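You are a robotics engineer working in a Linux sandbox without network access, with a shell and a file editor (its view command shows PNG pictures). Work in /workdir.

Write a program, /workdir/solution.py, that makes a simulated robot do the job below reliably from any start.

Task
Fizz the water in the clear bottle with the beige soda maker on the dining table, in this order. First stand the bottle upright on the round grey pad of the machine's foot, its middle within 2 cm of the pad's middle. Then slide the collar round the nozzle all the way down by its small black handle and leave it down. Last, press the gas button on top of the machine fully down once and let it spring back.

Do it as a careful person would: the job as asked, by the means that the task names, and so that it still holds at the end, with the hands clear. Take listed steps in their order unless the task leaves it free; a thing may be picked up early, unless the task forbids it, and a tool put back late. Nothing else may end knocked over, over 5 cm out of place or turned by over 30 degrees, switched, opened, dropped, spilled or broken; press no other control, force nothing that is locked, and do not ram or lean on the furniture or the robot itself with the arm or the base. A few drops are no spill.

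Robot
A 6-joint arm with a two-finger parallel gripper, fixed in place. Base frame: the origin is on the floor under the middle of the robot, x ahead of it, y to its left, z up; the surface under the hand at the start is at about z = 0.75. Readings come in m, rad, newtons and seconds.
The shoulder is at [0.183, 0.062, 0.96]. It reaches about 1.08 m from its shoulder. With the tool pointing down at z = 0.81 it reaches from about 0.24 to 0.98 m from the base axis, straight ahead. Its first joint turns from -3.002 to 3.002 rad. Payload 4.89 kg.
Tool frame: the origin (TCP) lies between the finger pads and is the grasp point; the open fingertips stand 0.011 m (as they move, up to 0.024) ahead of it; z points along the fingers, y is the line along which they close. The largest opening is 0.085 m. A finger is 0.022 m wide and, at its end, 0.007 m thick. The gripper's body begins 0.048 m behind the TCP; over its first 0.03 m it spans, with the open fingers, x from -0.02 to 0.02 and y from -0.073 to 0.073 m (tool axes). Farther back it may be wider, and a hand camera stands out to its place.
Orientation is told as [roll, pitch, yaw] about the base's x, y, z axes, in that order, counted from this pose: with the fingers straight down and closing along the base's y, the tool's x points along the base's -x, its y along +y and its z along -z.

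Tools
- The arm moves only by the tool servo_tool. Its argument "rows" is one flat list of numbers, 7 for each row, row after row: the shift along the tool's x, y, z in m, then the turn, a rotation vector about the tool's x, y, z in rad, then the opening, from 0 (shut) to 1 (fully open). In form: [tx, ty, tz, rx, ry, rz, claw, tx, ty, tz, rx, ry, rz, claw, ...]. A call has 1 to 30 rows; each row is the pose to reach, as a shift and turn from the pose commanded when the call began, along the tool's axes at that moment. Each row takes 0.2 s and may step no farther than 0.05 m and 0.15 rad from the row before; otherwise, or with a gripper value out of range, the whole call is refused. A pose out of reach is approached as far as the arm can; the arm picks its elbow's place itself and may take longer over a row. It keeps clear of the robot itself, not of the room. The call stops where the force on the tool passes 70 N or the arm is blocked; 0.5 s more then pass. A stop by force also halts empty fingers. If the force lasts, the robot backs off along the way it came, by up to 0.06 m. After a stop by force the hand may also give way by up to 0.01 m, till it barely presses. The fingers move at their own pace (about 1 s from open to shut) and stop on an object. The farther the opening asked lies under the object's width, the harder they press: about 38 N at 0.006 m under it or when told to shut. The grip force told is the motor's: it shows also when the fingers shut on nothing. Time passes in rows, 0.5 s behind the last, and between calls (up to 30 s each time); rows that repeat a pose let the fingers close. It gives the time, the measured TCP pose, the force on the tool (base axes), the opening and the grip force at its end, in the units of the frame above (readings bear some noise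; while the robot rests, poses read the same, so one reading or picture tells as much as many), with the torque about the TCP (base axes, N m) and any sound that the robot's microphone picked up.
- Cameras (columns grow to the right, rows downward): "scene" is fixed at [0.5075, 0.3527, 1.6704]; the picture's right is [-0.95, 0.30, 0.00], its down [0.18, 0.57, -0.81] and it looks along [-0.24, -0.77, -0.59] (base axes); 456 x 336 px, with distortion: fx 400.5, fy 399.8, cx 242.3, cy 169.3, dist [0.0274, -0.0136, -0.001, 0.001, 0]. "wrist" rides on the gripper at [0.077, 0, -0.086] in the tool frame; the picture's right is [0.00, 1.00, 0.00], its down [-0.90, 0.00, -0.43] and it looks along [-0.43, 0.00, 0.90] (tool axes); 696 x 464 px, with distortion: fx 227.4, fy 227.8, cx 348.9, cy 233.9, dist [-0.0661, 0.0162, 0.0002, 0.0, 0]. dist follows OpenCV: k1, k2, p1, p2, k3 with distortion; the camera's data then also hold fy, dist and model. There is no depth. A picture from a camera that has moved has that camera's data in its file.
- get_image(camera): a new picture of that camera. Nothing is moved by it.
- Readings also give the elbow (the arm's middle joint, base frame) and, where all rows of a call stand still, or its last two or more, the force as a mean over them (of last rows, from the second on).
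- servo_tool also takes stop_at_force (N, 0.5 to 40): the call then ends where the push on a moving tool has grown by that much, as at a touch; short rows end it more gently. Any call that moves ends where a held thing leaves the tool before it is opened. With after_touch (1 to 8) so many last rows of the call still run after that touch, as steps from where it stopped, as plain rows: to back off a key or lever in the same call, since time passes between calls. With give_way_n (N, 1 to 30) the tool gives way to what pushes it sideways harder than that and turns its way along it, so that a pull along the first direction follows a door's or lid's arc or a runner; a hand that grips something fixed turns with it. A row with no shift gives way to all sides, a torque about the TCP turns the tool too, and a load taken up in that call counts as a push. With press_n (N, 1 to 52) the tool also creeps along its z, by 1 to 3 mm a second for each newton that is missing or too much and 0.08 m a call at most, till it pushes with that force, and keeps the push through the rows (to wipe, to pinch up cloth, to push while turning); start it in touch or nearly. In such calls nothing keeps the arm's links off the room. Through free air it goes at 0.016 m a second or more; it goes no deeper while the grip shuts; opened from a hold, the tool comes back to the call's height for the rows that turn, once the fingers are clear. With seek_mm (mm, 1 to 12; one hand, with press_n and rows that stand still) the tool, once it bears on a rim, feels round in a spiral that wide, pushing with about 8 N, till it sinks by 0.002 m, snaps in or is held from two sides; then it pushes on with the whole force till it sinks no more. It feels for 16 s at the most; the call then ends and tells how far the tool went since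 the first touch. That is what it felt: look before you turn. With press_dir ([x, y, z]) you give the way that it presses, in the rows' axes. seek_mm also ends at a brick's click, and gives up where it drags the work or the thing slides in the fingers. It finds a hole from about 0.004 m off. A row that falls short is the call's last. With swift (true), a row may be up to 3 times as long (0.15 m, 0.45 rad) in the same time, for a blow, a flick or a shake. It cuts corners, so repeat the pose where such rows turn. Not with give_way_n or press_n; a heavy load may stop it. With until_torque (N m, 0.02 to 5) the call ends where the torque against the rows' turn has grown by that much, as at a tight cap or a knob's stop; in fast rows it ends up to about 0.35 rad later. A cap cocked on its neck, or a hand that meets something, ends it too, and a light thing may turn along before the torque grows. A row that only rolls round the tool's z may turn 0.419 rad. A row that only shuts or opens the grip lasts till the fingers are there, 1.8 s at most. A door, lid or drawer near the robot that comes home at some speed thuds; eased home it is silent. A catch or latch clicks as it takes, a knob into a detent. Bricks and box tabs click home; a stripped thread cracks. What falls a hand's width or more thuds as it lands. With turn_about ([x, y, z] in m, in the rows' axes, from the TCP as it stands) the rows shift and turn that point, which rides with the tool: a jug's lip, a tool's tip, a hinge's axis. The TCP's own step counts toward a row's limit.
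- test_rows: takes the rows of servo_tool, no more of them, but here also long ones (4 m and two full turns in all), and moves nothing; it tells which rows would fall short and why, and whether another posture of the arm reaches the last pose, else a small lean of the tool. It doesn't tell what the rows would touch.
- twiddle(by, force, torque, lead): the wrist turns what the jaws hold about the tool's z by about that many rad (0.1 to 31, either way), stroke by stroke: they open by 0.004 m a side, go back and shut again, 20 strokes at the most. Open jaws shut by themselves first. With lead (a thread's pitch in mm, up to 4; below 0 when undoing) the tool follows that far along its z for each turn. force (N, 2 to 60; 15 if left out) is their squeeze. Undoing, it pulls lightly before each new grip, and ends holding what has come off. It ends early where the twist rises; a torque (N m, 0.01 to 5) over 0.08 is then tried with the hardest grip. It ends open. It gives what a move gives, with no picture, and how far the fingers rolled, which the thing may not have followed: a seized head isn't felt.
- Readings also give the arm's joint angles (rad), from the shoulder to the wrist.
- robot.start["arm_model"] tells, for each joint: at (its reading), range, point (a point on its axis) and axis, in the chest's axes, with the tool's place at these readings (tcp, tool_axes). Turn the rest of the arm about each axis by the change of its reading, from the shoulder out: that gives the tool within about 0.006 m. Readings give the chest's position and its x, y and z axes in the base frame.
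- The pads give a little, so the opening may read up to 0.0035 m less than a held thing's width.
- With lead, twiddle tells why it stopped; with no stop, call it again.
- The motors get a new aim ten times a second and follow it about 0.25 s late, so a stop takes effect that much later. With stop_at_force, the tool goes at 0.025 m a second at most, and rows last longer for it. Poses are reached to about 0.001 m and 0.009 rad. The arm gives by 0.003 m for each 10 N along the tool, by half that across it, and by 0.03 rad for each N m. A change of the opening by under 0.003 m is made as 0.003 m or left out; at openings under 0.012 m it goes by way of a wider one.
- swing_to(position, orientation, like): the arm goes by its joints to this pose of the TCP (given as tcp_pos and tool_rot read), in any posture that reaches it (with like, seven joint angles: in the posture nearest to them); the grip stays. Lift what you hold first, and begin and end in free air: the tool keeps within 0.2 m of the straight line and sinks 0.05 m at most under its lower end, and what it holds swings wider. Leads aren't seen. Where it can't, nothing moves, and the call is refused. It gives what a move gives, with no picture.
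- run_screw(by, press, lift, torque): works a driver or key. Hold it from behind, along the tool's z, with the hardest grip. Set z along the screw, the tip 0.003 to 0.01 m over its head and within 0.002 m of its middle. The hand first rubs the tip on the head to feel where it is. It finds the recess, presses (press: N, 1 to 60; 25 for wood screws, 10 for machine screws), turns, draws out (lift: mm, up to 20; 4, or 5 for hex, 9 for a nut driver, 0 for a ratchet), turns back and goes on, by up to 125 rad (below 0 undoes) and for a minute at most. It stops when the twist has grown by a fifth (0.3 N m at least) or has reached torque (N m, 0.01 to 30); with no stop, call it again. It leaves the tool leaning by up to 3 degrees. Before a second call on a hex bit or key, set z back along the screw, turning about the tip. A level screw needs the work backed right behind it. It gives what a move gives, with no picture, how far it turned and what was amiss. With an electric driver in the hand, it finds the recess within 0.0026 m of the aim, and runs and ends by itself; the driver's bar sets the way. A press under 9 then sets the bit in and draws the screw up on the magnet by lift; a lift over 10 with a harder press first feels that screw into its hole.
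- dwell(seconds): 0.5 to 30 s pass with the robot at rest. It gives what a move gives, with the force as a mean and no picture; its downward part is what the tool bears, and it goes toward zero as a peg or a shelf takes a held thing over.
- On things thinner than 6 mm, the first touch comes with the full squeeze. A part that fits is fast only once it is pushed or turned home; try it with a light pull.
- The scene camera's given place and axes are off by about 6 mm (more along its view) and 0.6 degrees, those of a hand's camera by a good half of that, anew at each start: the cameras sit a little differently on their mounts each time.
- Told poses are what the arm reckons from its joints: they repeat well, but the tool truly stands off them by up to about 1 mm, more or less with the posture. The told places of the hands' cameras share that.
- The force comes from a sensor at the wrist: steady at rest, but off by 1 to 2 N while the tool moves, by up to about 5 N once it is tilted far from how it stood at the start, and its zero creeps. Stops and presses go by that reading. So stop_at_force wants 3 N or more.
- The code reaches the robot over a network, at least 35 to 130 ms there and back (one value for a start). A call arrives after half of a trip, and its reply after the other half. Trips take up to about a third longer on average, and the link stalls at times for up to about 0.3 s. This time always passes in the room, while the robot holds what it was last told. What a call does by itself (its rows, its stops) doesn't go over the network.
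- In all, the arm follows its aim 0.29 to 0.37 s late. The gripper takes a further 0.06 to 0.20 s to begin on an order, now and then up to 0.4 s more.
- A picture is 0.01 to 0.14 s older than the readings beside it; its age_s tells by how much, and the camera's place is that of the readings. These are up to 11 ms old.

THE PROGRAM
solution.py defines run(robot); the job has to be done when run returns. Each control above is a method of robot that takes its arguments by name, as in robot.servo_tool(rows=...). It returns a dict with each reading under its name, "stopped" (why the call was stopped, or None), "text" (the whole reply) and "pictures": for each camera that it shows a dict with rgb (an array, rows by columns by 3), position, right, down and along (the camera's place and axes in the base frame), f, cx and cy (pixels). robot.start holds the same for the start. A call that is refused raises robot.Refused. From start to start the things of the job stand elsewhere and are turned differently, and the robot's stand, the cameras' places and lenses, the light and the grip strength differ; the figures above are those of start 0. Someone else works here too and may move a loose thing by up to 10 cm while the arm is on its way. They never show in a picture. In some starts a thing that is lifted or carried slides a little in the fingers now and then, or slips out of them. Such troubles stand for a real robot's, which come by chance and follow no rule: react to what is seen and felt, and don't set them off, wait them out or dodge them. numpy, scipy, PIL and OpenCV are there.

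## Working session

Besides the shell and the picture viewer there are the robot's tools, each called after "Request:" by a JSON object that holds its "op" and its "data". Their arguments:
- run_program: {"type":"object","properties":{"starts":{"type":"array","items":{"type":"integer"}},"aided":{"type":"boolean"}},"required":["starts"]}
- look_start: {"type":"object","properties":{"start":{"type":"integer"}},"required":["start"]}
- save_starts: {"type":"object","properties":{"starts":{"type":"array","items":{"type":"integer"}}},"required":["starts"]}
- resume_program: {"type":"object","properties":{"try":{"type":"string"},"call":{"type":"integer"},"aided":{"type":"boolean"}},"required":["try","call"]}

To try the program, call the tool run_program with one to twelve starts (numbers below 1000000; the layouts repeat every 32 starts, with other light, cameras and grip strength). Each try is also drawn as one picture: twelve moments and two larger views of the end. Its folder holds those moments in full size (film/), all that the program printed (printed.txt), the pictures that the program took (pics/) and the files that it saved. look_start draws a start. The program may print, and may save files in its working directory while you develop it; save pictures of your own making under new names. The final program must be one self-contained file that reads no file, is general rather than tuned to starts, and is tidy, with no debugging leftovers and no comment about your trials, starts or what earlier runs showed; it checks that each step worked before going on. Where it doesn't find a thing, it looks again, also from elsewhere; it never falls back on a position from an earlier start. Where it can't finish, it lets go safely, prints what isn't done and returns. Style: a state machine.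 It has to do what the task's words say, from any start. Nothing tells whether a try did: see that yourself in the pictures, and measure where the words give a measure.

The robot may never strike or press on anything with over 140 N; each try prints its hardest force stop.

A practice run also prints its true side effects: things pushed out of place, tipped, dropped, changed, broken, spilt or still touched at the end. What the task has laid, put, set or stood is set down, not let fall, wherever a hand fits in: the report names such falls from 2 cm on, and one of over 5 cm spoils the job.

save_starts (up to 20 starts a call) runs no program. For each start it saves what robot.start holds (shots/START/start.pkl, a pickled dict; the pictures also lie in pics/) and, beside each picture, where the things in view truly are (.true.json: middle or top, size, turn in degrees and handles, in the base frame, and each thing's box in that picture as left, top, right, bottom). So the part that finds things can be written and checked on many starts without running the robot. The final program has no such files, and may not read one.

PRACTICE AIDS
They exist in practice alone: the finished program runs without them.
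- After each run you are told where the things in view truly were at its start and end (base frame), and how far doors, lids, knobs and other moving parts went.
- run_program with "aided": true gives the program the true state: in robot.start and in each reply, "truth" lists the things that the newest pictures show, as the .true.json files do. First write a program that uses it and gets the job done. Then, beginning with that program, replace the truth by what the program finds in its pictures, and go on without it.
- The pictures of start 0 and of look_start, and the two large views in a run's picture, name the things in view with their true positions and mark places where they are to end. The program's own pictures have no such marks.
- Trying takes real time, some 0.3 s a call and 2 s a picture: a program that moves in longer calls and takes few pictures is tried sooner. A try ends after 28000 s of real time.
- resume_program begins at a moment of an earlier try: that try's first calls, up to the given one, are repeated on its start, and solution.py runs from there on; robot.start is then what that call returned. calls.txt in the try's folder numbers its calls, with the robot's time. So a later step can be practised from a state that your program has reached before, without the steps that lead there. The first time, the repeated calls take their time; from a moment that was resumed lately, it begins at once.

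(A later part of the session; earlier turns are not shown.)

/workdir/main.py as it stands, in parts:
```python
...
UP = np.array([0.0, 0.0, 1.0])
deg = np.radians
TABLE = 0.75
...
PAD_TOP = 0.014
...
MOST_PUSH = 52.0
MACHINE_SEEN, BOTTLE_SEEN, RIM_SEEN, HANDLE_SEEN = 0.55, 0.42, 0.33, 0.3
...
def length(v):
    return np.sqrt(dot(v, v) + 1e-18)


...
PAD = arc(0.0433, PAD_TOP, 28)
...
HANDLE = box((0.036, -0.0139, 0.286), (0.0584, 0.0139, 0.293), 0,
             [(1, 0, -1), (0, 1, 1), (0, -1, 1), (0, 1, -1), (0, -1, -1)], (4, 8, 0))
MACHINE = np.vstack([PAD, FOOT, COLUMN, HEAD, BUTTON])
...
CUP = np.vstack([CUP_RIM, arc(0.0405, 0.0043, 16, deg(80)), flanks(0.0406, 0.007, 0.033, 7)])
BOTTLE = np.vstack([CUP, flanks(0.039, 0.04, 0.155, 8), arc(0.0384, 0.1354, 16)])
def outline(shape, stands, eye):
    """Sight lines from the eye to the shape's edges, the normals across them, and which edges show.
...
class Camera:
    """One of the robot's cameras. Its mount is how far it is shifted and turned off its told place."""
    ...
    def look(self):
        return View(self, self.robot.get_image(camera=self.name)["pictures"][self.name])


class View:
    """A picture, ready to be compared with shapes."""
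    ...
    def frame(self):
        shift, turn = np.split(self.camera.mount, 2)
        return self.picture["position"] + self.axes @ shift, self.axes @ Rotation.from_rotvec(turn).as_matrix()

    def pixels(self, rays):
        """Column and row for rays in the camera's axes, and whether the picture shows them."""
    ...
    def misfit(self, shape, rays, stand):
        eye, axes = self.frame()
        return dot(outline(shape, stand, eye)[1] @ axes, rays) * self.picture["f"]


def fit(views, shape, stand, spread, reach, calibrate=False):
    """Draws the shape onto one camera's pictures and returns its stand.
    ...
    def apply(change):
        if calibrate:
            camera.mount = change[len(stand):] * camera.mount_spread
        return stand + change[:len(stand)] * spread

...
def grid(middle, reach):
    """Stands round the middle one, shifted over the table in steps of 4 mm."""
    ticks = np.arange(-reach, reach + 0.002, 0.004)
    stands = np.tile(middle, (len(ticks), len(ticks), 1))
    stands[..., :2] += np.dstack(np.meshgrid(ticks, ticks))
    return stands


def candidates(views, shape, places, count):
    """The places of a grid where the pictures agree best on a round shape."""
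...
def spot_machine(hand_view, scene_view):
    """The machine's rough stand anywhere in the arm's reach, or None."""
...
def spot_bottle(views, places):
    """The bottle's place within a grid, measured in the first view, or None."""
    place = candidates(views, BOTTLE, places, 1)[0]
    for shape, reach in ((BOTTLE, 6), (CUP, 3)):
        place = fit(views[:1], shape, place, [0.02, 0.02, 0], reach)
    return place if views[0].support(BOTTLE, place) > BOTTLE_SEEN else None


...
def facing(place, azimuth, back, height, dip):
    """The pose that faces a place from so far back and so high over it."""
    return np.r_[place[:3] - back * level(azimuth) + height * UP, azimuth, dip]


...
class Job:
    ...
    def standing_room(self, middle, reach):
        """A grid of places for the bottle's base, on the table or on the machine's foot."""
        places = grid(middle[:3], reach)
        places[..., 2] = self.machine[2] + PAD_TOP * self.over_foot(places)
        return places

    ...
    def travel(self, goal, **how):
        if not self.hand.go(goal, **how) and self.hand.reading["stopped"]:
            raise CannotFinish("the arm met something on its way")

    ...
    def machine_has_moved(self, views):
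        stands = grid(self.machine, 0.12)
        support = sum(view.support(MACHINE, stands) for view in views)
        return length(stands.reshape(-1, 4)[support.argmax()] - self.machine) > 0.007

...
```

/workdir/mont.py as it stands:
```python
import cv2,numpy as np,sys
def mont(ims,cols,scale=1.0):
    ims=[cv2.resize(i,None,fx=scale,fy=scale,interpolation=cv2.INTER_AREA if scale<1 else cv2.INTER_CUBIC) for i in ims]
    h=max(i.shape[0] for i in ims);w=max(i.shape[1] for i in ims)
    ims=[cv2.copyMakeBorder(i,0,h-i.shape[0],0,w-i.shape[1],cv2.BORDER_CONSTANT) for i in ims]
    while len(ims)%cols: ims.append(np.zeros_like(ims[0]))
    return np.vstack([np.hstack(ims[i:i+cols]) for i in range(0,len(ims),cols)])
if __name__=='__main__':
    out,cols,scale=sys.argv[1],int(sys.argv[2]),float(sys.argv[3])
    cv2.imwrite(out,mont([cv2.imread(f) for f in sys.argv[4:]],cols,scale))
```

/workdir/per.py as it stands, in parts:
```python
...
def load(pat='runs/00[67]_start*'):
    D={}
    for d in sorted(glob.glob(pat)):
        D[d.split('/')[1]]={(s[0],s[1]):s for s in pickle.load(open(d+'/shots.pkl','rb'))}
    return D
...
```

Request:
{"op": "run_program", "data": {"starts": [0,3], "aided": true}}

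```text
start 0: the program ran to its end; ended at 180 s after 118 calls; force stops 0; side effects: soda collar was not taken as far as it goes; picture: runs/009_start0/film.png
truly, at the start (base frame, m): soda bottle middle [0.4, -0.227, 0.866], turned 57.0 degrees; soda maker foot top [0.432, -0.371, 0.764], turned -160.0 degrees; bottle collar middle [0.43, -0.364, 1.047], slid to 0.0 (shut 0.0, open 0.05); gas button middle [0.44, -0.392, 1.138], slid to -0.0 (shut 0.0, open 0.003)
truly, at the end (base frame, m): soda bottle middle [0.432, -0.369, 0.88], turned 62.0 degrees; bottle collar middle [0.43, -0.364, 1.047], slid to 0.0 (shut 0.0, open 0.05); gas button middle [0.44, -0.392, 1.138], slid to -0.0 (shut 0.0, open 0.003)
truly, parts that move: bottle collar slides from 0 (shut) to 50 (open) mm: 0 at the start, 0 to 0 on the way, 0 at the end; gas button slides from 0 (shut) to 3 (open) mm: -0 at the start, -0 to -0 on the way, -0 at the end
find_machine > measure_machine > find_bottle > approach > grip > carry > stand_bottle > inspect > find_machine > measure_machine > find_bottle > approach > grip > carry > stand_bottle > inspect > find_machine > Stopped: the soda maker is nowhere to be seen. > Not done: the bottle does not stand on the pad; the collar is not down; the gas button is not pressed.

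start 3: the program ran to its end; ended at 285 s after 175 calls; force stops 0; side effects: soda collar was not taken as far as it goes; picture: runs/009_start3/film.png
truly, at the start (base frame, m): soda bottle middle [0.541, -0.275, 0.866], turned 170.0 degrees; soda maker foot top [0.482, -0.421, 0.764], turned -160.0 degrees; bottle collar middle [0.48, -0.414, 1.047], slid to 0.0 (shut 0.0, open 0.05); gas button middle [0.49, -0.442, 1.138], slid to -0.0 (shut 0.0, open 0.003)
truly, at the end (base frame, m): soda bottle middle [0.484, -0.421, 0.88], turned 172.0 degrees; bottle collar middle [0.48, -0.414, 1.047], slid to 0.0001 (shut 0.0, open 0.05); gas button middle [0.49, -0.442, 1.138], slid to -0.0 (shut 0.0, open 0.003)
truly, parts that move: bottle collar slides from 0 (shut) to 50 (open) mm: 0 at the start, 0 to 0.1 on the way, 0.1 at the end; gas button slides from 0 (shut) to 3 (open) mm: -0 at the start, -0 to -0 on the way, -0 at the end
find_machine > measure_machine > find_bottle > approach > grip > carry > stand_bottle > inspect > find_machine > measure_machine > find_bottle > approach > grip > carry > stand_bottle > inspect > find_machine > measure_machine > find_bottle > approach > grip > carry > stand_bottle > inspect > find_machine > Stopped: the soda maker is nowhere to be seen. > Not done: the bottle does not stand on the pad; the collar is not down; the gas button is not pressed.
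```

```bash
cd /workdir && head -90 runs/009_start0/log.txt | cut -c1-150; tail -32 runs/009_start0/log.txt | grep -v "^  mv" | cut -c1-150
```

```text
== find_machine
  mv 0.8 [0.3202, -0.2185, 1.3218] F [0.0, -0.1, 0.1] w 0.0853 0.0 q5 1.57 
  pic 0 wrist [0.4, -0.227, 0.866] 0
  pic 1 scene [0.4, -0.227, 0.866] 0
    sup MACHINE wrist 0.76  [ 0.4366 -0.3748  0.75    1.914 ] 
== measure_machine
  pic 2 scene [0.4, -0.227, 0.866] 0
  mv 6.8 [0.3195, -0.3189, 1.2001] F [1.7, -0.9, 0.1] w 0.0853 0.1 q5 1.02 
  pic 3 wrist [0.4, -0.227, 0.866] 0
  mv 9.3 [0.393, -0.2523, 1.1999] F [1.6, -1.7, 0.0] w 0.0853 0.2 q5 1.78 
  pic 4 wrist [0.4, -0.227, 0.866] 0
  mv 11.8 [0.4922, -0.2567, 1.2] F [1.3, 0.9, 0.5] w 0.0853 0.1 q5 2.18 
  pic 5 wrist [0.4, -0.227, 0.866] 0
    sup MACHINE wrist 0.76  [ 0.4329 -0.3714  0.7525  1.9212] 
    sup MACHINE wrist 0.87  [ 0.4329 -0.3714  0.7525  1.9212] 
    sup MACHINE wrist 0.69  [ 0.4329 -0.3714  0.7525  1.9212] 
    sup MACHINE wrist 0.82  [ 0.4329 -0.3714  0.7525  1.9212] 
== find_bottle
  mv 17.6 [0.32, -0.2186, 1.3221] F [1.1, 0.1, 0.0] w 0.0853 0.1 q5 1.57 
  pic 6 wrist [0.4, -0.227, 0.866] 0
  pic 7 scene [0.4, -0.227, 0.866] 0
    sup BOTTLE wrist 0.67  [ 0.3974 -0.2285  0.7525] 
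== approach
  test every row is in reach
  mv 24.5 [0.3711, -0.1317, 1.2031] F [1.7, -0.9, 0.6] w 0.0853 0.1 q5 1.92 
  pic 8 wrist [0.4, -0.227, 0.866] 0
  pic 9 scene [0.4, -0.227, 0.866] 0
    sup MACHINE wrist 0.45 /0.40 [ 0.4329 -0.3714  0.7525  1.9212] 30
    sup MACHINE scene 0.59 /0.33 [ 0.4329 -0.3714  0.7525  1.9212] 30
    sup BOTTLE wrist 0.62  [ 0.4011 -0.2272  0.7525] 
  mv 27.4 [0.3777, -0.1402, 1.0449] F [2.4, -1.5, 0.2] w 0.0853 0.0 q5 2.04 
  pic 10 wrist [0.4, -0.227, 0.866] 0
    sup BOTTLE wrist 0.65  [ 0.401  -0.2272  0.7525] 
  mv 29.4 [0.377, -0.1397, 0.9746] F [2.3, -1.1, -0.1] w 0.0853 0.1 q5 2.20 
  pic 11 wrist [0.4, -0.227, 0.866] 0
    sup BOTTLE wrist 0.61  [ 0.4012 -0.2267  0.7525] 
  mv 32.4 [0.3899, -0.1879, 0.9146] F [2.7, -1.5, 0.7] w 0.0853 0.0 q5 2.36 
  pic 12 wrist [0.4, -0.227, 0.866] 0
    sup BOTTLE wrist 0.60  [ 0.4007 -0.2264  0.7525] 
  mv 35.4 [0.3991, -0.2221, 0.8846] F [2.7, -1.0, 0.3] w 0.0853 0.1 q5 2.33 
== grip
  pic 13 wrist [0.4, -0.227, 0.866] 0
    sup CUP_RIM wrist 0.63 /0.25 [ 0.4003 -0.2265  0.752 ] 17
  mv 37.3 [0.3993, -0.2221, 0.8847] F [0.4, -0.2, 0.7] w 0.0789 37.0 q5 2.33 
== carry
  test every row is in reach
  mv 39.3 [0.3992, -0.2217, 0.9114] F [3.2, -0.8, -7.0] w 0.0789 37.5 q5 2.33 
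  pic 14 wrist [0.401, -0.227, 0.893] 0
    sup CUP_RIM wrist 0.61 /0.27 [ 0.4013 -0.2258  0.7793] 16
  mv 41.6 [0.394, -0.2638, 0.9111] F [3.5, -1.2, -6.6] w 0.0789 37.0 q5 2.19 
  pic 15 wrist [0.395, -0.269, 0.893] 0
    sup CUP_RIM wrist 0.60 /0.27 [ 0.3961 -0.2679  0.779 ] 16
  pic 16 scene [0.395, -0.269, 0.893] 0
    sup MACHINE scene 0.53 /0.27 [ 0.4329 -0.3714  0.7525  1.9212] 30
  mv 44.4 [0.4064, -0.298, 0.9116] F [3.1, -1.0, -6.8] w 0.078 35.0 q5 2.12 
  pic 17 wrist [0.408, -0.303, 0.891] 0
    sup CUP_RIM wrist 0.61 /0.22 [ 0.4085 -0.3021  0.7775] 20
  mv 47.1 [0.4188, -0.3326, 0.9118] F [3.1, -0.3, -6.2] w 0.078 34.7 q5 2.06 
  pic 18 wrist [0.42, -0.337, 0.891] 0
    sup CUP_RIM wrist 0.68 /0.24 [ 0.4209 -0.3367  0.7777] 20
  mv 49.7 [0.4315, -0.3666, 0.9111] F [2.8, -1.4, -6.8] w 0.078 34.8 q5 2.02 
  pic 19 wrist [0.433, -0.371, 0.891] 0
    sup CUP_RIM wrist 0.61 /0.22 [ 0.4336 -0.3707  0.7775] 19
== stand_bottle
  mv 52.5 [0.4317, -0.3673, 0.9002] F [2.4, -1.1, -4.8] w 0.078 34.8 q5 2.02 stopped in row 11: the force on the tool changed by as much as was asked;
  mv 53.7 [0.4317, -0.3673, 0.9002] F [2.7, -0.6, -0.6] w 0.0853 0.0 q5 2.02 
  mv 55.6 [0.4221, -0.333, 0.9305] F [2.9, -1.2, 0.0] w 0.0853 0.2 q5 2.03 
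  mv 57.0 [0.4089, -0.2837, 0.9903] F [1.5, -0.9, 0.3] w 0.0853 0.1 q5 1.95 
  mv 58.2 [0.4087, -0.2842, 1.0604] F [2.8, -0.3, -0.1] w 0.0853 0.0 q5 1.86 
  mv 60.1 [0.4052, -0.2741, 1.2178] F [1.3, -0.8, 0.2] w 0.0853 0.0 q5 1.79 
== inspect
  mv 61.3 [0.3803, -0.2296, 1.2016] F [1.5, -1.1, 0.5] w 0.0853 0.1 q5 1.80 
  mv 62.7 [0.3809, -0.2294, 1.1125] F [2.3, -1.2, 1.1] w 0.0853 0.0 q5 1.88 
  pic 20 wrist [0.433, -0.372, 0.88] 0
    sup MACHINE wrist 0.63 /0.52 [ 0.4369 -0.3794  0.7525  1.9212] 28
== find_machine
  mv 64.4 [0.3802, -0.2291, 1.2021] F [1.7, -0.6, -0.2] w 0.0853 0.1 q5 1.79 
  mv 68.2 [0.3185, -0.2171, 1.3216] F [1.4, -0.3, 0.5] w 0.0853 0.1 q5 1.57 
  pic 21 wrist [0.433, -0.372, 0.88] 0
  pic 22 scene [0.433, -0.372, 0.88] 0
    sup MACHINE wrist 0.21  [ 0.3419 -0.4305  0.75    3.3262] 
  mv 73.9 [0.4191, -0.1174, 1.2512] F [0.8, -1.2, 0.8] w 0.0853 0.0 q5 1.54 
  pic 23 wrist [0.433, -0.372, 0.88] 0
  pic 24 scene [0.433, -0.372, 0.88] 0
    sup MACHINE wrist 0.31  [ 0.4664 -0.4858  0.75    4.7553] 
  mv 79.4 [0.5188, -0.2677, 1.252] F [0.2, -0.8, 0.2] w 0.0853 0.1 q5 1.42 
  pic 25 wrist [0.433, -0.372, 0.88] 0
  pic 26 scene [0.433, -0.372, 0.88] 0
    sup MACHINE wrist 0.17  [ 0.4218 -0.3938  0.75    1.9015] 
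  mv 85.8 [0.5697, -0.0176, 1.2518] F [2.2, -1.1, 0.4] w 0.0853 0.1 q5 1.87 
== inspect
  pic 46 wrist [0.432, -0.369, 0.88] 0
    sup MACHINE wrist 0.60 /0.52 [ 0.437  -0.3793  0.7503  1.9174] 28
== find_machine
  pic 47 wrist [0.432, -0.369, 0.88] 0
  pic 48 scene [0.432, -0.369, 0.88] 0
    sup MACHINE wrist 0.35  [ 0.4573 -0.3768  0.75    1.7565] 
  pic 49 wrist [0.432, -0.369, 0.88] 0
  pic 50 scene [0.432, -0.369, 0.88] 0
    sup MACHINE wrist 0.35  [ 0.4588 -0.4794  0.75    4.7721] 
  pic 51 wrist [0.432, -0.369, 0.88] 0
  pic 52 scene [0.432, -0.369, 0.88] 0
    sup MACHINE wrist 0.14  [ 0.4206 -0.3926  0.75    1.8988] 
  pic 53 wrist [0.432, -0.369, 0.88] 0
  pic 54 scene [0.432, -0.369, 0.88] 0
    sup MACHINE wrist 0.29  [ 0.4042 -0.5078  0.75    4.3947] 
  pic 55 wrist [0.432, -0.369, 0.88] 0
  pic 56 scene [0.432, -0.369, 0.88] 0
    sup MACHINE wrist 0.45  [ 0.4487 -0.414   0.75    1.9313] 
== Stopped: the soda maker is nowhere to be seen.
== Not done: the bottle does not stand on the pad; the collar is not down; the gas button is not pressed.
```

```bash
cd /workdir && cat > dv.py <<'E'
from main import *
import pickle
from mont import mont
np.set_printoptions(precision=2,suppress=True,linewidth=200)
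def loadrun(d):
    shots,machine,mw,ms=pickle.load(open(f'runs/{d}/shots.pkl','rb'))
    C={'wrist':Camera(None,'wrist',(.0035,.005)),'scene':Camera(None,'scene',(.008,.012))}; C['wrist'].mount=mw; C['scene'].mount=ms
    return shots,machine,C,(lambda i:View(C[shots[i][1]],shots[i][2]))
def overlay(v,items,size=700,pad=25):
    eye,A=v.frame(); P=[]
    for sh,st,col in items:
        ray,N,ok=outline(sh,st,eye); u,w,o=v.pixels(ray@A); P.append((u[ok&o],w[ok&o],col))
    u=np.concatenate([p[0] for p in P]); w=np.concatenate([p[1] for p in P]); H,W=v.lab.shape[:2]
    x0,x1,y0,y1=int(max(0,u.min()-pad)),int(min(W,u.max()+pad)),int(max(0,w.min()-pad)),int(min(H,w.max()+pad)); k=size/(y1-y0)
    im=cv2.resize(np.ascontiguousarray(v.picture['rgb'][y0:y1,x0:x1,::-1]),None,fx=k,fy=k,interpolation=cv2.INTER_CUBIC)
    for u,w,col in P:
        for a,c in zip(u,w): cv2.circle(im,(int((a-x0+.5)*k),int((c-y0+.5)*k)),2,col,-1)
    return cv2.rotate(im,cv2.ROTATE_180) if v.on_hand else im
def hcat(ims): return np.hstack([cv2.copyMakeBorder(i,0,max(j.shape[0] for j in ims)-i.shape[0],0,4,0) for i in ims])
E
python - <<'E'
from dv import *
shots,M,C,V=loadrun('009_start0')
ims=[overlay(V(i),[(MACHINE,M,(255,0,0)),(HANDLE,M,(0,255,0))],800) for i in (20,21,22)]
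cv2.imwrite('v/a.png',hcat(ims))
E
grep -n -E "CUP_RIM|^==" runs/009_start3/log.txt | head -16 | cut -c1-120
```

```text
1:== find_machine
6:== measure_machine
18:== find_bottle
23:== approach
41:== grip
43:    sup CUP_RIM wrist 0.71 /0.22 [ 0.542  -0.2731  0.75  ] 16
45:== carry
49:    sup CUP_RIM wrist 0.62 /0.23 [ 0.5436 -0.2739  0.7768] 17
52:    sup CUP_RIM wrist 0.53 /0.26 [ 0.4472 -0.316   0.7769] 16
57:    sup CUP_RIM wrist 0.62 /0.20 [ 0.4596 -0.3503  0.777 ] 17
60:    sup CUP_RIM wrist 0.56 /0.23 [ 0.4731 -0.3844  0.777 ] 17
63:    sup CUP_RIM wrist 0.61 /0.23 [ 0.4846 -0.4194  0.7765] 17
64:== stand_bottle
71:== inspect
76:== find_machine
98:== measure_machineTraceback (most recent call last):
  File "<stdin>", line 3, in <module>
  File "/workdir/dv.py", line 12, in overlay
    ray,N,ok=outline(sh,st,eye); u,w,o=v.pixels(ray@A); P.append((u[ok&o],w[ok&o],col))
             ~~~~~~~^^^^^^^^^^^
  File "/workdir/main.py", line 114, in outline
    offset = stands[..., None, :3] - eye
             ~~~~~~^^^^^^^^^^^^^^^
TypeError: 'NoneType' object is not subscriptable
```

View /workdir/v/a.png

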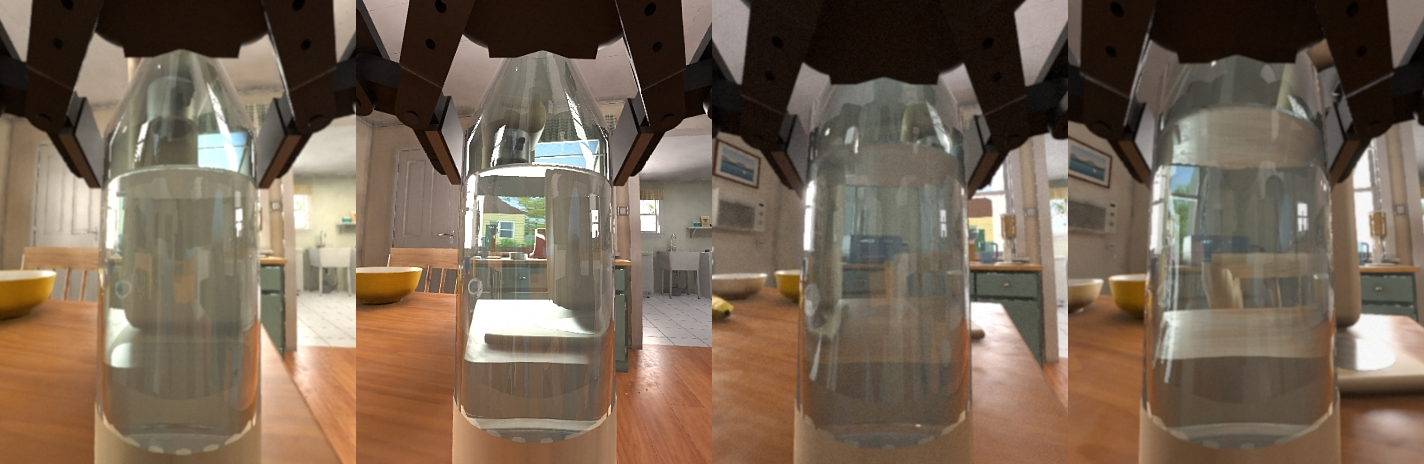

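```bash
cd /workdir && python - <<'E'
from dv import *
shots,M,C,V=loadrun('009_start0')
M=np.array([.4329,-.3714,.75,1.92]); M=fit([V(i) for i in (0,3,4,5)],MACHINE,M,[.02,.02,.0003,.1],10,True); print(M*1e3)
fit([V(2)],MACHINE,M,[0]*4,12,True)
ims=[overlay(V(i),[(MACHINE,M,(255,0,0)),(HANDLE,M,(0,255,0))],800) for i in (20,21,22)]
cv2.imwrite('v/a.png',hcat(ims))
E
```

```text
[ 432.88 -371.39  752.44 1921.26]
```

View /workdir/v/a.png

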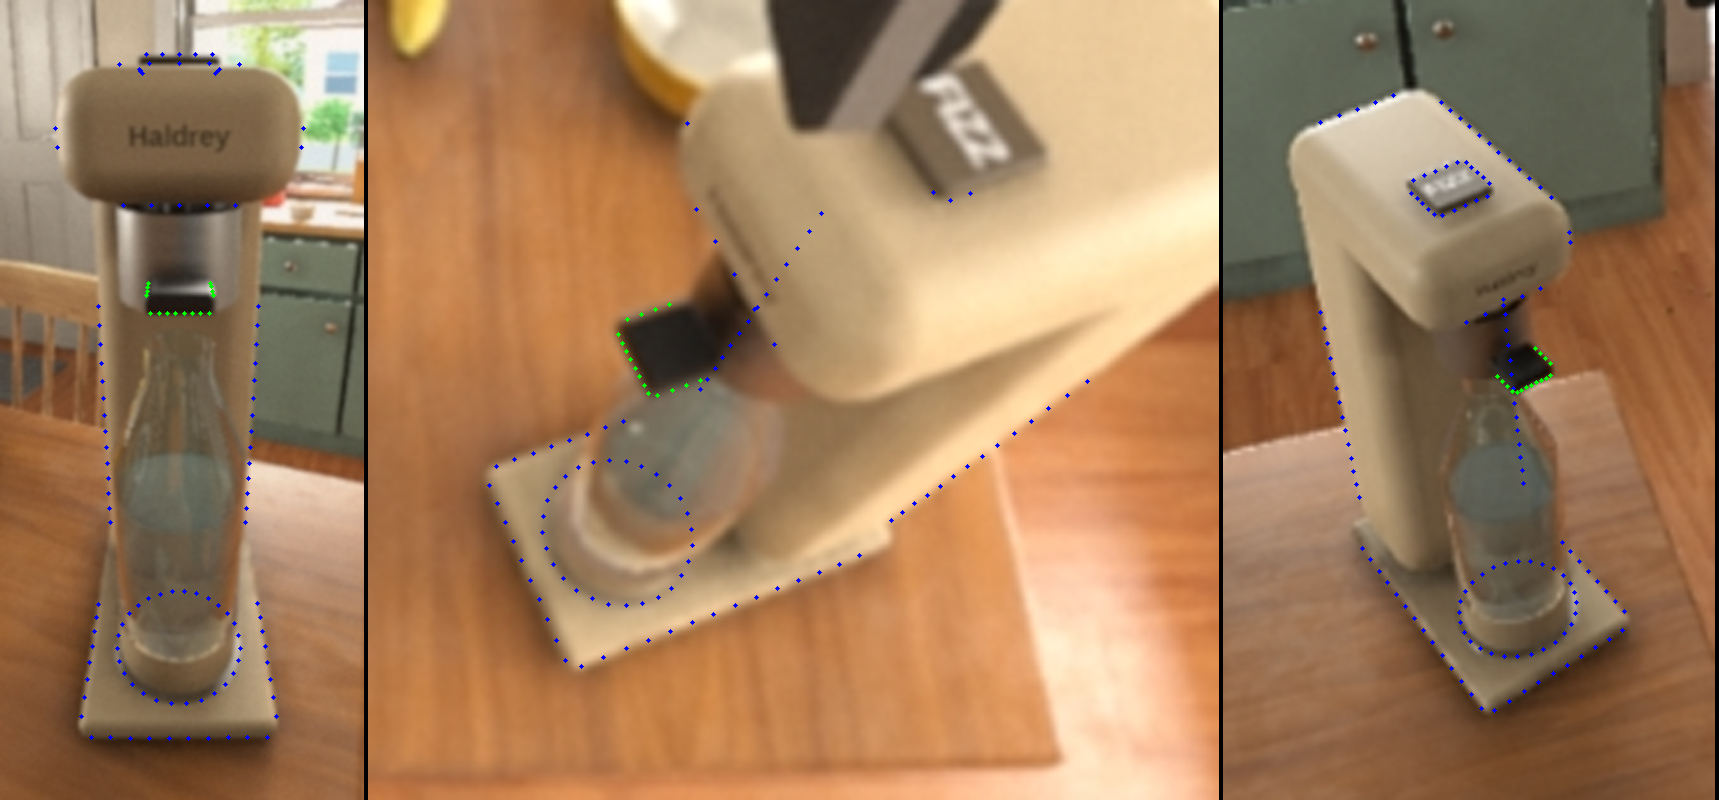

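```bash
cd /workdir && cat > ed.py <<'E'
def edit(pairs,f='main.py'):
    s=open(f).read()
    for a,b in pairs:
        assert s.count(a)==1,(s.count(a),a)
        s=s.replace(a,b)
    open(f,'w').write(s)
E
python - <<'E'
from ed import edit
edit([
('''        moved = apply(change)
        return np.concatenate([view.misfit(*edges, moved) for view, edges in zip(views, matches)] + [0.5 * change])
''','''        moved = apply(change)
        miss = np.concatenate([view.misfit(*edges, moved) for view, edges in zip(views, matches)]) / (0.2 * pixels)
        return np.r_[np.sign(miss) * np.sqrt(np.log1p(miss ** 2)), change]
'''),
('change = least_squares(misses, change, loss="cauchy", f_scale=pixels / 5).x','change = least_squares(misses, change, xtol=1e-3).x'),
('''    pads = candidates(views, PAD, grid(np.array([0.55, -0.1, TABLE]), 0.64), 6)
    stands = [np.r_[pad, yaw] for pad in pads for yaw in deg(np.arange(0, 360, 4))]
''','''    places = grid(np.array([0.55, -0.1, TABLE]), 0.64)
    pads = np.vstack([candidates(views, PAD, places, 5), candidates(views, BOTTLE, places + PAD_TOP * UP, 1)])
    stands = [np.r_[pad[:2], TABLE, yaw] for pad in pads for yaw in deg(np.arange(0, 360, 4))]
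'''),
('''    """The bottle's place within a grid, measured in the first view, or None."""
    place = candidates(views, BOTTLE, places, 1)[0]
    for shape, reach in ((BOTTLE, 6), (CUP, 3)):
        place = fit(views[:1], shape, place, [0.02, 0.02, 0], reach)
    return place if views[0].support(BOTTLE, place) > BOTTLE_SEEN else None
''','''    """The bottle's place within a grid, as the hand's camera measures it, or None."""
    place = candidates(views, BOTTLE, places, 1)[0]
    views = [view for view in views if view.on_hand]
    for shape, reach in ((BOTTLE, 6), (CUP, 3)):
        place = fit(views, shape, place, [0.02, 0.02, 0], reach)
    return place if np.mean([view.support(BOTTLE, place) for view in views]) > BOTTLE_SEEN else None
'''),
('''        stands = grid(self.machine, 0.12)
        support = sum(view.support(MACHINE, stands) for view in views)
        return length(stands.reshape(-1, 4)[support.argmax()] - self.machine) > 0.007
''','''        here, anywhere = (sum(view.support(MACHINE, grid(self.machine, reach)) for view in views).max()
                          for reach in (0.004, 0.12))
        return here < 0.9 * anywhere
'''),
('[0.02, 0.02, 0.001, 0.1], 10','[0.02, 0.02, 0.0005, 0.1], 10'),
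('''        self.travel(facing(self.machine, self.azimuth, 0.15, 0.36, deg(45)))
        view = self.wrist.look()
        if self.machine_has_moved([view]):
            return self.find_machine
        self.machine = fit([view], MACHINE, self.machine, [0.002, 0.002, 0, 0.01], 5)
        self.bottle = spot_bottle([view], self.standing_room(self.machine, 0.1))
''','''        views = []
        for azimuth in self.azimuth + deg([25, -25]):
            self.travel(facing(self.machine, azimuth, 0.16, 0.38, deg(48)))
            views.append(self.wrist.look())
        if self.machine_has_moved(views):
            return self.find_machine
        self.machine = fit(views, MACHINE, self.machine, [0.002, 0.002, 0, 0.01], 5)
        self.bottle = spot_bottle(views, self.standing_room(self.machine, 0.1))
'''),
('''        support = view.support(HANDLE, self.machine - np.outer(drops, [0, 0, 1, 0]))
''','''        support = np.mean([view.support(HANDLE, self.machine - np.outer(drops, [0, 0, 1, 0])) for view in views], 0)
'''),
('''        """Pushes down by the stroke, then on in small steps until the hand stands still and is_home().

        Yields each reading on the way to is_home, and never pushes harder than MOST_PUSH.
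        """''','''        """Pushes down by the stroke, then on in small steps until the hand stands still.

        is_home is given the replies so far and tells whether that standstill is the part's stop.
        """'''),
('MACHINE_SEEN, BOTTLE_SEEN, RIM_SEEN, HANDLE_SEEN = 0.55,','MACHINE_SEEN, BOTTLE_SEEN, RIM_SEEN, HANDLE_SEEN = 0.5,'),
])
E
python - <<'E'
from dv import *
import time
shots,M,C,V=loadrun('009_start0')
t=time.time();M=np.array([.4329,-.3714,.75,1.92]); M=fit([V(i) for i in (0,3,4,5)],MACHINE,M,[.02,.02,.0005,.1],10,True); print(M*1e3,time.time()-t)
fit([V(2)],MACHINE,M,[0]*4,12,True)
for i in (21,23,25,47,49,51,53,55):
    t=time.time(); s=spot_machine(V(i),V(i+1)); print(i,s if s is None else ((s-M)*1e3,V(i).support(MACHINE,s)),time.time()-t)
E
cat main.py dev.py > solution.py
```

```text
[ 432.71 -371.45  750.65 1922.92] 0.6348741054534912
21 (array([-1.03, -0.09, -0.65,  6.72]), array(0.54)) 5.872501611709595
23 (array([ 0.64, -0.76, -0.65,  9.34]), array(0.59)) 5.983632564544678
25 (array([ -0.32,   0.86,  -0.65, -26.61]), array(0.51)) 5.380438327789307
47 (array([-0.38, -0.14, -0.65,  1.85]), array(0.54)) 5.660654067993164
49 (array([ 0.39, -1.21, -0.65,  7.42]), array(0.58)) 5.797980546951294
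51 (array([-1.1 ,  3.84, -0.65, -2.04]), array(0.53)) 5.6139585971832275
53 None 6.233896732330322
55 (array([ 0.31,  1.6 , -0.65,  4.58]), array(0.57)) 6.203030109405518
```

Request:
{"op": "run_program", "data": {"starts": [0,9,12], "aided": true}}

```text
start 0: the program ran to its end; ended at 134 s after 84 calls; force stops 0; side effects: none; picture: runs/010_start0/film.png
truly, at the start (base frame, m): soda bottle middle [0.4, -0.227, 0.866], turned 57.0 degrees; soda maker foot top [0.432, -0.371, 0.764], turned -160.0 degrees; bottle collar middle [0.43, -0.364, 1.047], slid to 0.0 (shut 0.0, open 0.05); gas button middle [0.44, -0.392, 1.138], slid to -0.0 (shut 0.0, open 0.003)
truly, at the end (base frame, m): soda bottle middle [0.432, -0.371, 0.88], turned 57.0 degrees; bottle collar middle [0.43, -0.364, 0.997], slid to 0.05 (shut 0.0, open 0.05); gas button middle [0.44, -0.392, 1.138], slid to -0.0 (shut 0.0, open 0.003)
truly, parts that move: bottle collar slides from 0 (shut) to 50 (open) mm: 0 at the start, 0 to 50 on the way, 50 at the end; gas button slides from 0 (shut) to 3 (open) mm: -0 at the start, -0 to 3 on the way, -0 at the end
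find_machine > measure_machine > find_bottle > approach > grip > carry > stand_bottle > inspect > lower_collar > inspect > press_button > inspect > The water is fizzed.

start 9: the program ran to its end; ended at 137 s after 84 calls; force stops 0; side effects: none; picture: runs/010_start9/film.png
truly, at the start (base frame, m): soda bottle middle [0.429, -0.195, 0.866], turned 151.0 degrees; soda maker foot top [0.482, -0.371, 0.764], turned -160.0 degrees; bottle collar middle [0.48, -0.364, 1.047], slid to 0.0 (shut 0.0, open 0.05); gas button middle [0.49, -0.392, 1.138], slid to -0.0 (shut 0.0, open 0.003); soda maker middle [0.498, -0.415, 0.942], turned -160.0 degrees
truly, at the end (base frame, m): soda bottle middle [0.482, -0.372, 0.88], turned 151.0 degrees; bottle collar middle [0.48, -0.364, 0.997], slid to 0.05 (shut 0.0, open 0.05); gas button middle [0.49, -0.392, 1.138], slid to -0.0 (shut 0.0, open 0.003); soda maker middle [0.498, -0.415, 0.942], turned -160.0 degrees
truly, parts that move: bottle collar slides from 0 (shut) to 50 (open) mm: 0 at the start, 0 to 50 on the way, 50 at the end; gas button slides from 0 (shut) to 3 (open) mm: -0 at the start, -0 to 3 on the way, -0 at the end
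find_machine > measure_machine > find_bottle > approach > grip > carry > stand_bottle > inspect > lower_collar > inspect > press_button > inspect > The water is fizzed.

start 12: the program ran to its end; ended at 143 s after 85 calls; force stops 0; side effects: none; picture: runs/010_start12/film.png
truly, at the start (base frame, m): soda bottle middle [0.561, -0.068, 0.866], turned -152.0 degrees; soda maker foot top [0.482, -0.371, 0.764], turned -160.0 degrees; bottle collar middle [0.48, -0.364, 1.047], slid to 0.0 (shut 0.0, open 0.05); gas button middle [0.49, -0.392, 1.138], slid to -0.0 (shut 0.0, open 0.003)
truly, at the end (base frame, m): soda bottle middle [0.483, -0.371, 0.88], turned -177.0 degrees; bottle collar middle [0.48, -0.364, 0.997], slid to 0.05 (shut 0.0, open 0.05); gas button middle [0.49, -0.392, 1.138], slid to -0.0 (shut 0.0, open 0.003)
truly, parts that move: bottle collar slides from 0 (shut) to 50 (open) mm: 0 at the start, 0 to 50 on the way, 50 at the end; gas button slides from 0 (shut) to 3 (open) mm: -0 at the start, -0 to 3 on the way, -0 at the end
find_machine > measure_machine > find_bottle > approach > grip > carry > stand_bottle > inspect > lower_collar > inspect > press_button > inspect > The water is fizzed.
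```

```bash
cd /workdir && sed -n '/== inspect/,$p' runs/010_start9/log.txt | cut -c1-130
```

```text
== inspect
  mv 66.5 [0.4298, -0.2327, 1.2009] F [-0.8, -0.9, 1.1] w 0.0853 0.0 q5 1.84 
  mv 68.3 [0.3681, -0.2601, 1.1312] F [1.2, -0.8, 0.8] w 0.0853 0.0 q5 1.27 
  pic 20 wrist [0.482, -0.372, 0.88] 0
  mv 71.1 [0.4947, -0.2137, 1.1315] F [-0.7, -1.5, -0.2] w 0.0853 0.1 q5 2.25 
  pic 21 wrist [0.482, -0.372, 0.88] 0
    sup MACHINE wrist 0.67  [ 0.4818 -0.3725  0.751   1.9197] 1
    sup MACHINE wrist 0.66  [ 0.4818 -0.3765  0.751   1.9197] 0
    sup MACHINE wrist 0.67 /0.51 [ 0.4818 -0.3725  0.751   1.9197] 30
    sup MACHINE wrist 0.66 /0.50 [ 0.4818 -0.3765  0.751   1.9197] 29
    sup BOTTLE wrist 0.63  [ 0.4811 -0.3736  0.765 ] 
    sup BOTTLE wrist 0.71  [ 0.4811 -0.3736  0.765 ] 
    sup HANDLE wrist 0.74 /-0.07 [ 0.4816 -0.3723  0.7505  1.9214] 13
    sup HANDLE wrist 0.66 /0.13 [ 0.4816 -0.3723  0.751   1.9214] 12
== lower_collar
  mv 74.4 [0.4946, -0.2138, 1.1315] F [-0.6, -1.4, 0.0] w 0.0 22.2 q5 2.25 
  mv 77.0 [0.44, -0.2615, 1.0727] F [0.5, -1.9, 1.8] w 0.0 21.9 q5 2.12 
  mv 80.0 [0.4576, -0.3094, 1.0725] F [-0.8, -1.0, 0.9] w 0.0 22.0 q5 2.04 
  mv 84.1 [0.4577, -0.3091, 1.0183] F [-2.0, -1.8, 11.2] w 0.0 20.0 q5 2.04 
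  mv 85.3 [0.4575, -0.3092, 1.0153] F [-1.7, -1.5, 10.7] w 0.0 20.1 q5 2.04 
  mv 86.5 [0.4575, -0.3092, 1.0143] F [-1.2, -1.3, 13.9] w 0.0 20.1 q5 2.04 
  mv 87.8 [0.4574, -0.3091, 1.0141] F [-0.9, -2.1, 22.0] w 0.0 20.0 q5 2.05 
  mv 89.0 [0.4573, -0.3089, 1.0138] F [-0.3, -2.9, 30.2] w 0.0 19.7 q5 2.05 
  mv 90.5 [0.457, -0.3093, 1.0217] F [-0.2, -1.5, 1.0] w 0.0 22.1 q5 2.04 
  mv 92.1 [0.4399, -0.2623, 1.0218] F [-0.2, -1.5, 1.7] w 0.0 21.7 q5 2.12 
== inspect
  mv 93.2 [0.4402, -0.2614, 1.0722] F [-0.2, -1.9, 1.3] w 0.0 21.7 q5 2.12 
  mv 95.2 [0.4294, -0.2321, 1.2014] F [0.3, -1.1, 0.2] w 0.0 21.6 q5 1.85 
  mv 97.6 [0.4294, -0.2322, 1.2013] F [-0.1, -1.0, 0.3] w 0.0853 0.1 q5 1.85 
  mv 98.5 [0.4294, -0.2322, 1.2013] F [0.5, -0.9, 0.4] w 0.0853 0.0 q5 1.85 
  mv 100.3 [0.3675, -0.2601, 1.1311] F [0.4, -0.3, 1.5] w 0.0853 0.0 q5 1.27 
  pic 22 wrist [0.482, -0.372, 0.88] 0
  mv 103.1 [0.4946, -0.2133, 1.1319] F [-0.8, -0.4, 1.4] w 0.0853 0.0 q5 2.25 
  pic 23 wrist [0.482, -0.372, 0.88] 0
    sup MACHINE wrist 0.65  [ 0.4816 -0.3723  0.751   1.9214] 1
    sup MACHINE wrist 0.64  [ 0.4816 -0.3723  0.751   1.9214] 1
    sup MACHINE wrist 0.65 /0.48 [ 0.4816 -0.3723  0.751   1.9214] 30
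    sup MACHINE wrist 0.64 /0.47 [ 0.4816 -0.3723  0.751   1.9214] 30
    sup BOTTLE wrist 0.64  [ 0.4813 -0.3737  0.765 ] 
    sup BOTTLE wrist 0.72  [ 0.4813 -0.3737  0.765 ] 
    sup HANDLE wrist 0.85 /0.49 [ 0.4819 -0.3726  0.701   1.9211] 112
    sup HANDLE wrist 0.69 /0.57 [ 0.4819 -0.3726  0.702   1.9211] 110
== press_button
  mv 105.9 [0.4288, -0.2318, 1.2016] F [-0.1, -0.5, 0.7] w 0.0853 0.0 q5 1.85 
  mv 108.3 [0.4299, -0.2324, 1.2013] F [0.3, -0.9, 0.4] w 0.0 23.2 q5 1.85 
  mv 110.3 [0.4888, -0.3947, 1.2255] F [-0.2, 0.3, -0.1] w 0.0 22.9 q5 1.57 
  mv 113.2 [0.4885, -0.3949, 1.1723] F [0.1, 0.2, 0.7] w 0.0 22.9 q5 1.57 
  mv 115.0 [0.4886, -0.3951, 1.1623] F [0.0, 0.7, 6.0] w 0.0 20.0 q5 1.57  heard: click
  mv 116.2 [0.4886, -0.395, 1.1621] F [-0.2, 0.5, 10.9] w 0.0 20.3 q5 1.57 
  mv 117.5 [0.4886, -0.395, 1.162] F [0.2, 0.7, 17.4] w 0.0 20.0 q5 1.57 
  mv 119.9 [0.4882, -0.3941, 1.2258] F [-0.8, 0.5, 0.0] w 0.0 23.4 q5 1.57 
== inspect
  mv 122.0 [0.4293, -0.2329, 1.221] F [-0.1, -1.3, 1.2] w 0.0 22.9 q5 1.85 
  mv 124.4 [0.429, -0.2324, 1.2208] F [-0.2, -0.9, 0.3] w 0.0853 0.1 q5 1.85 
  mv 125.2 [0.4295, -0.2324, 1.2015] F [-0.2, -0.5, 1.4] w 0.0853 0.0 q5 1.85 
  mv 127.1 [0.368, -0.2597, 1.1317] F [-0.2, -0.5, 1.1] w 0.0853 0.1 q5 1.28 
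  pic 24 wrist [0.482, -0.372, 0.88] 0
  mv 129.8 [0.4948, -0.2137, 1.1316] F [0.3, -1.5, 0.6] w 0.0853 0.1 q5 2.26 
  pic 25 wrist [0.482, -0.372, 0.88] 0
    sup MACHINE wrist 0.64  [ 0.4819 -0.3726  0.751   1.9211] 1
    sup MACHINE wrist 0.64  [ 0.4819 -0.3726  0.751   1.9211] 1
    sup MACHINE wrist 0.64 /0.48 [ 0.4819 -0.3726  0.751   1.9211] 30
    sup MACHINE wrist 0.64 /0.45 [ 0.4819 -0.3726  0.751   1.9211] 30
    sup BOTTLE wrist 0.65  [ 0.4813 -0.3739  0.765 ] 
    sup BOTTLE wrist 0.71  [ 0.4813 -0.3739  0.765 ] 
    sup HANDLE wrist 0.86 /0.49 [ 0.482  -0.3727  0.701   1.9205] 112
    sup HANDLE wrist 0.69 /0.49 [ 0.482  -0.3727  0.701   1.9205] 112
  mv 132.6 [0.4293, -0.2318, 1.2015] F [0.5, -1.0, 0.8] w 0.0853 0.0 q5 1.85 
  mv 136.5 [0.2759, -0.3849, 1.3276] F [0.1, 0.1, 0.2] w 0.0853 0.0 q5 1.57 
== The water is fizzed.
```

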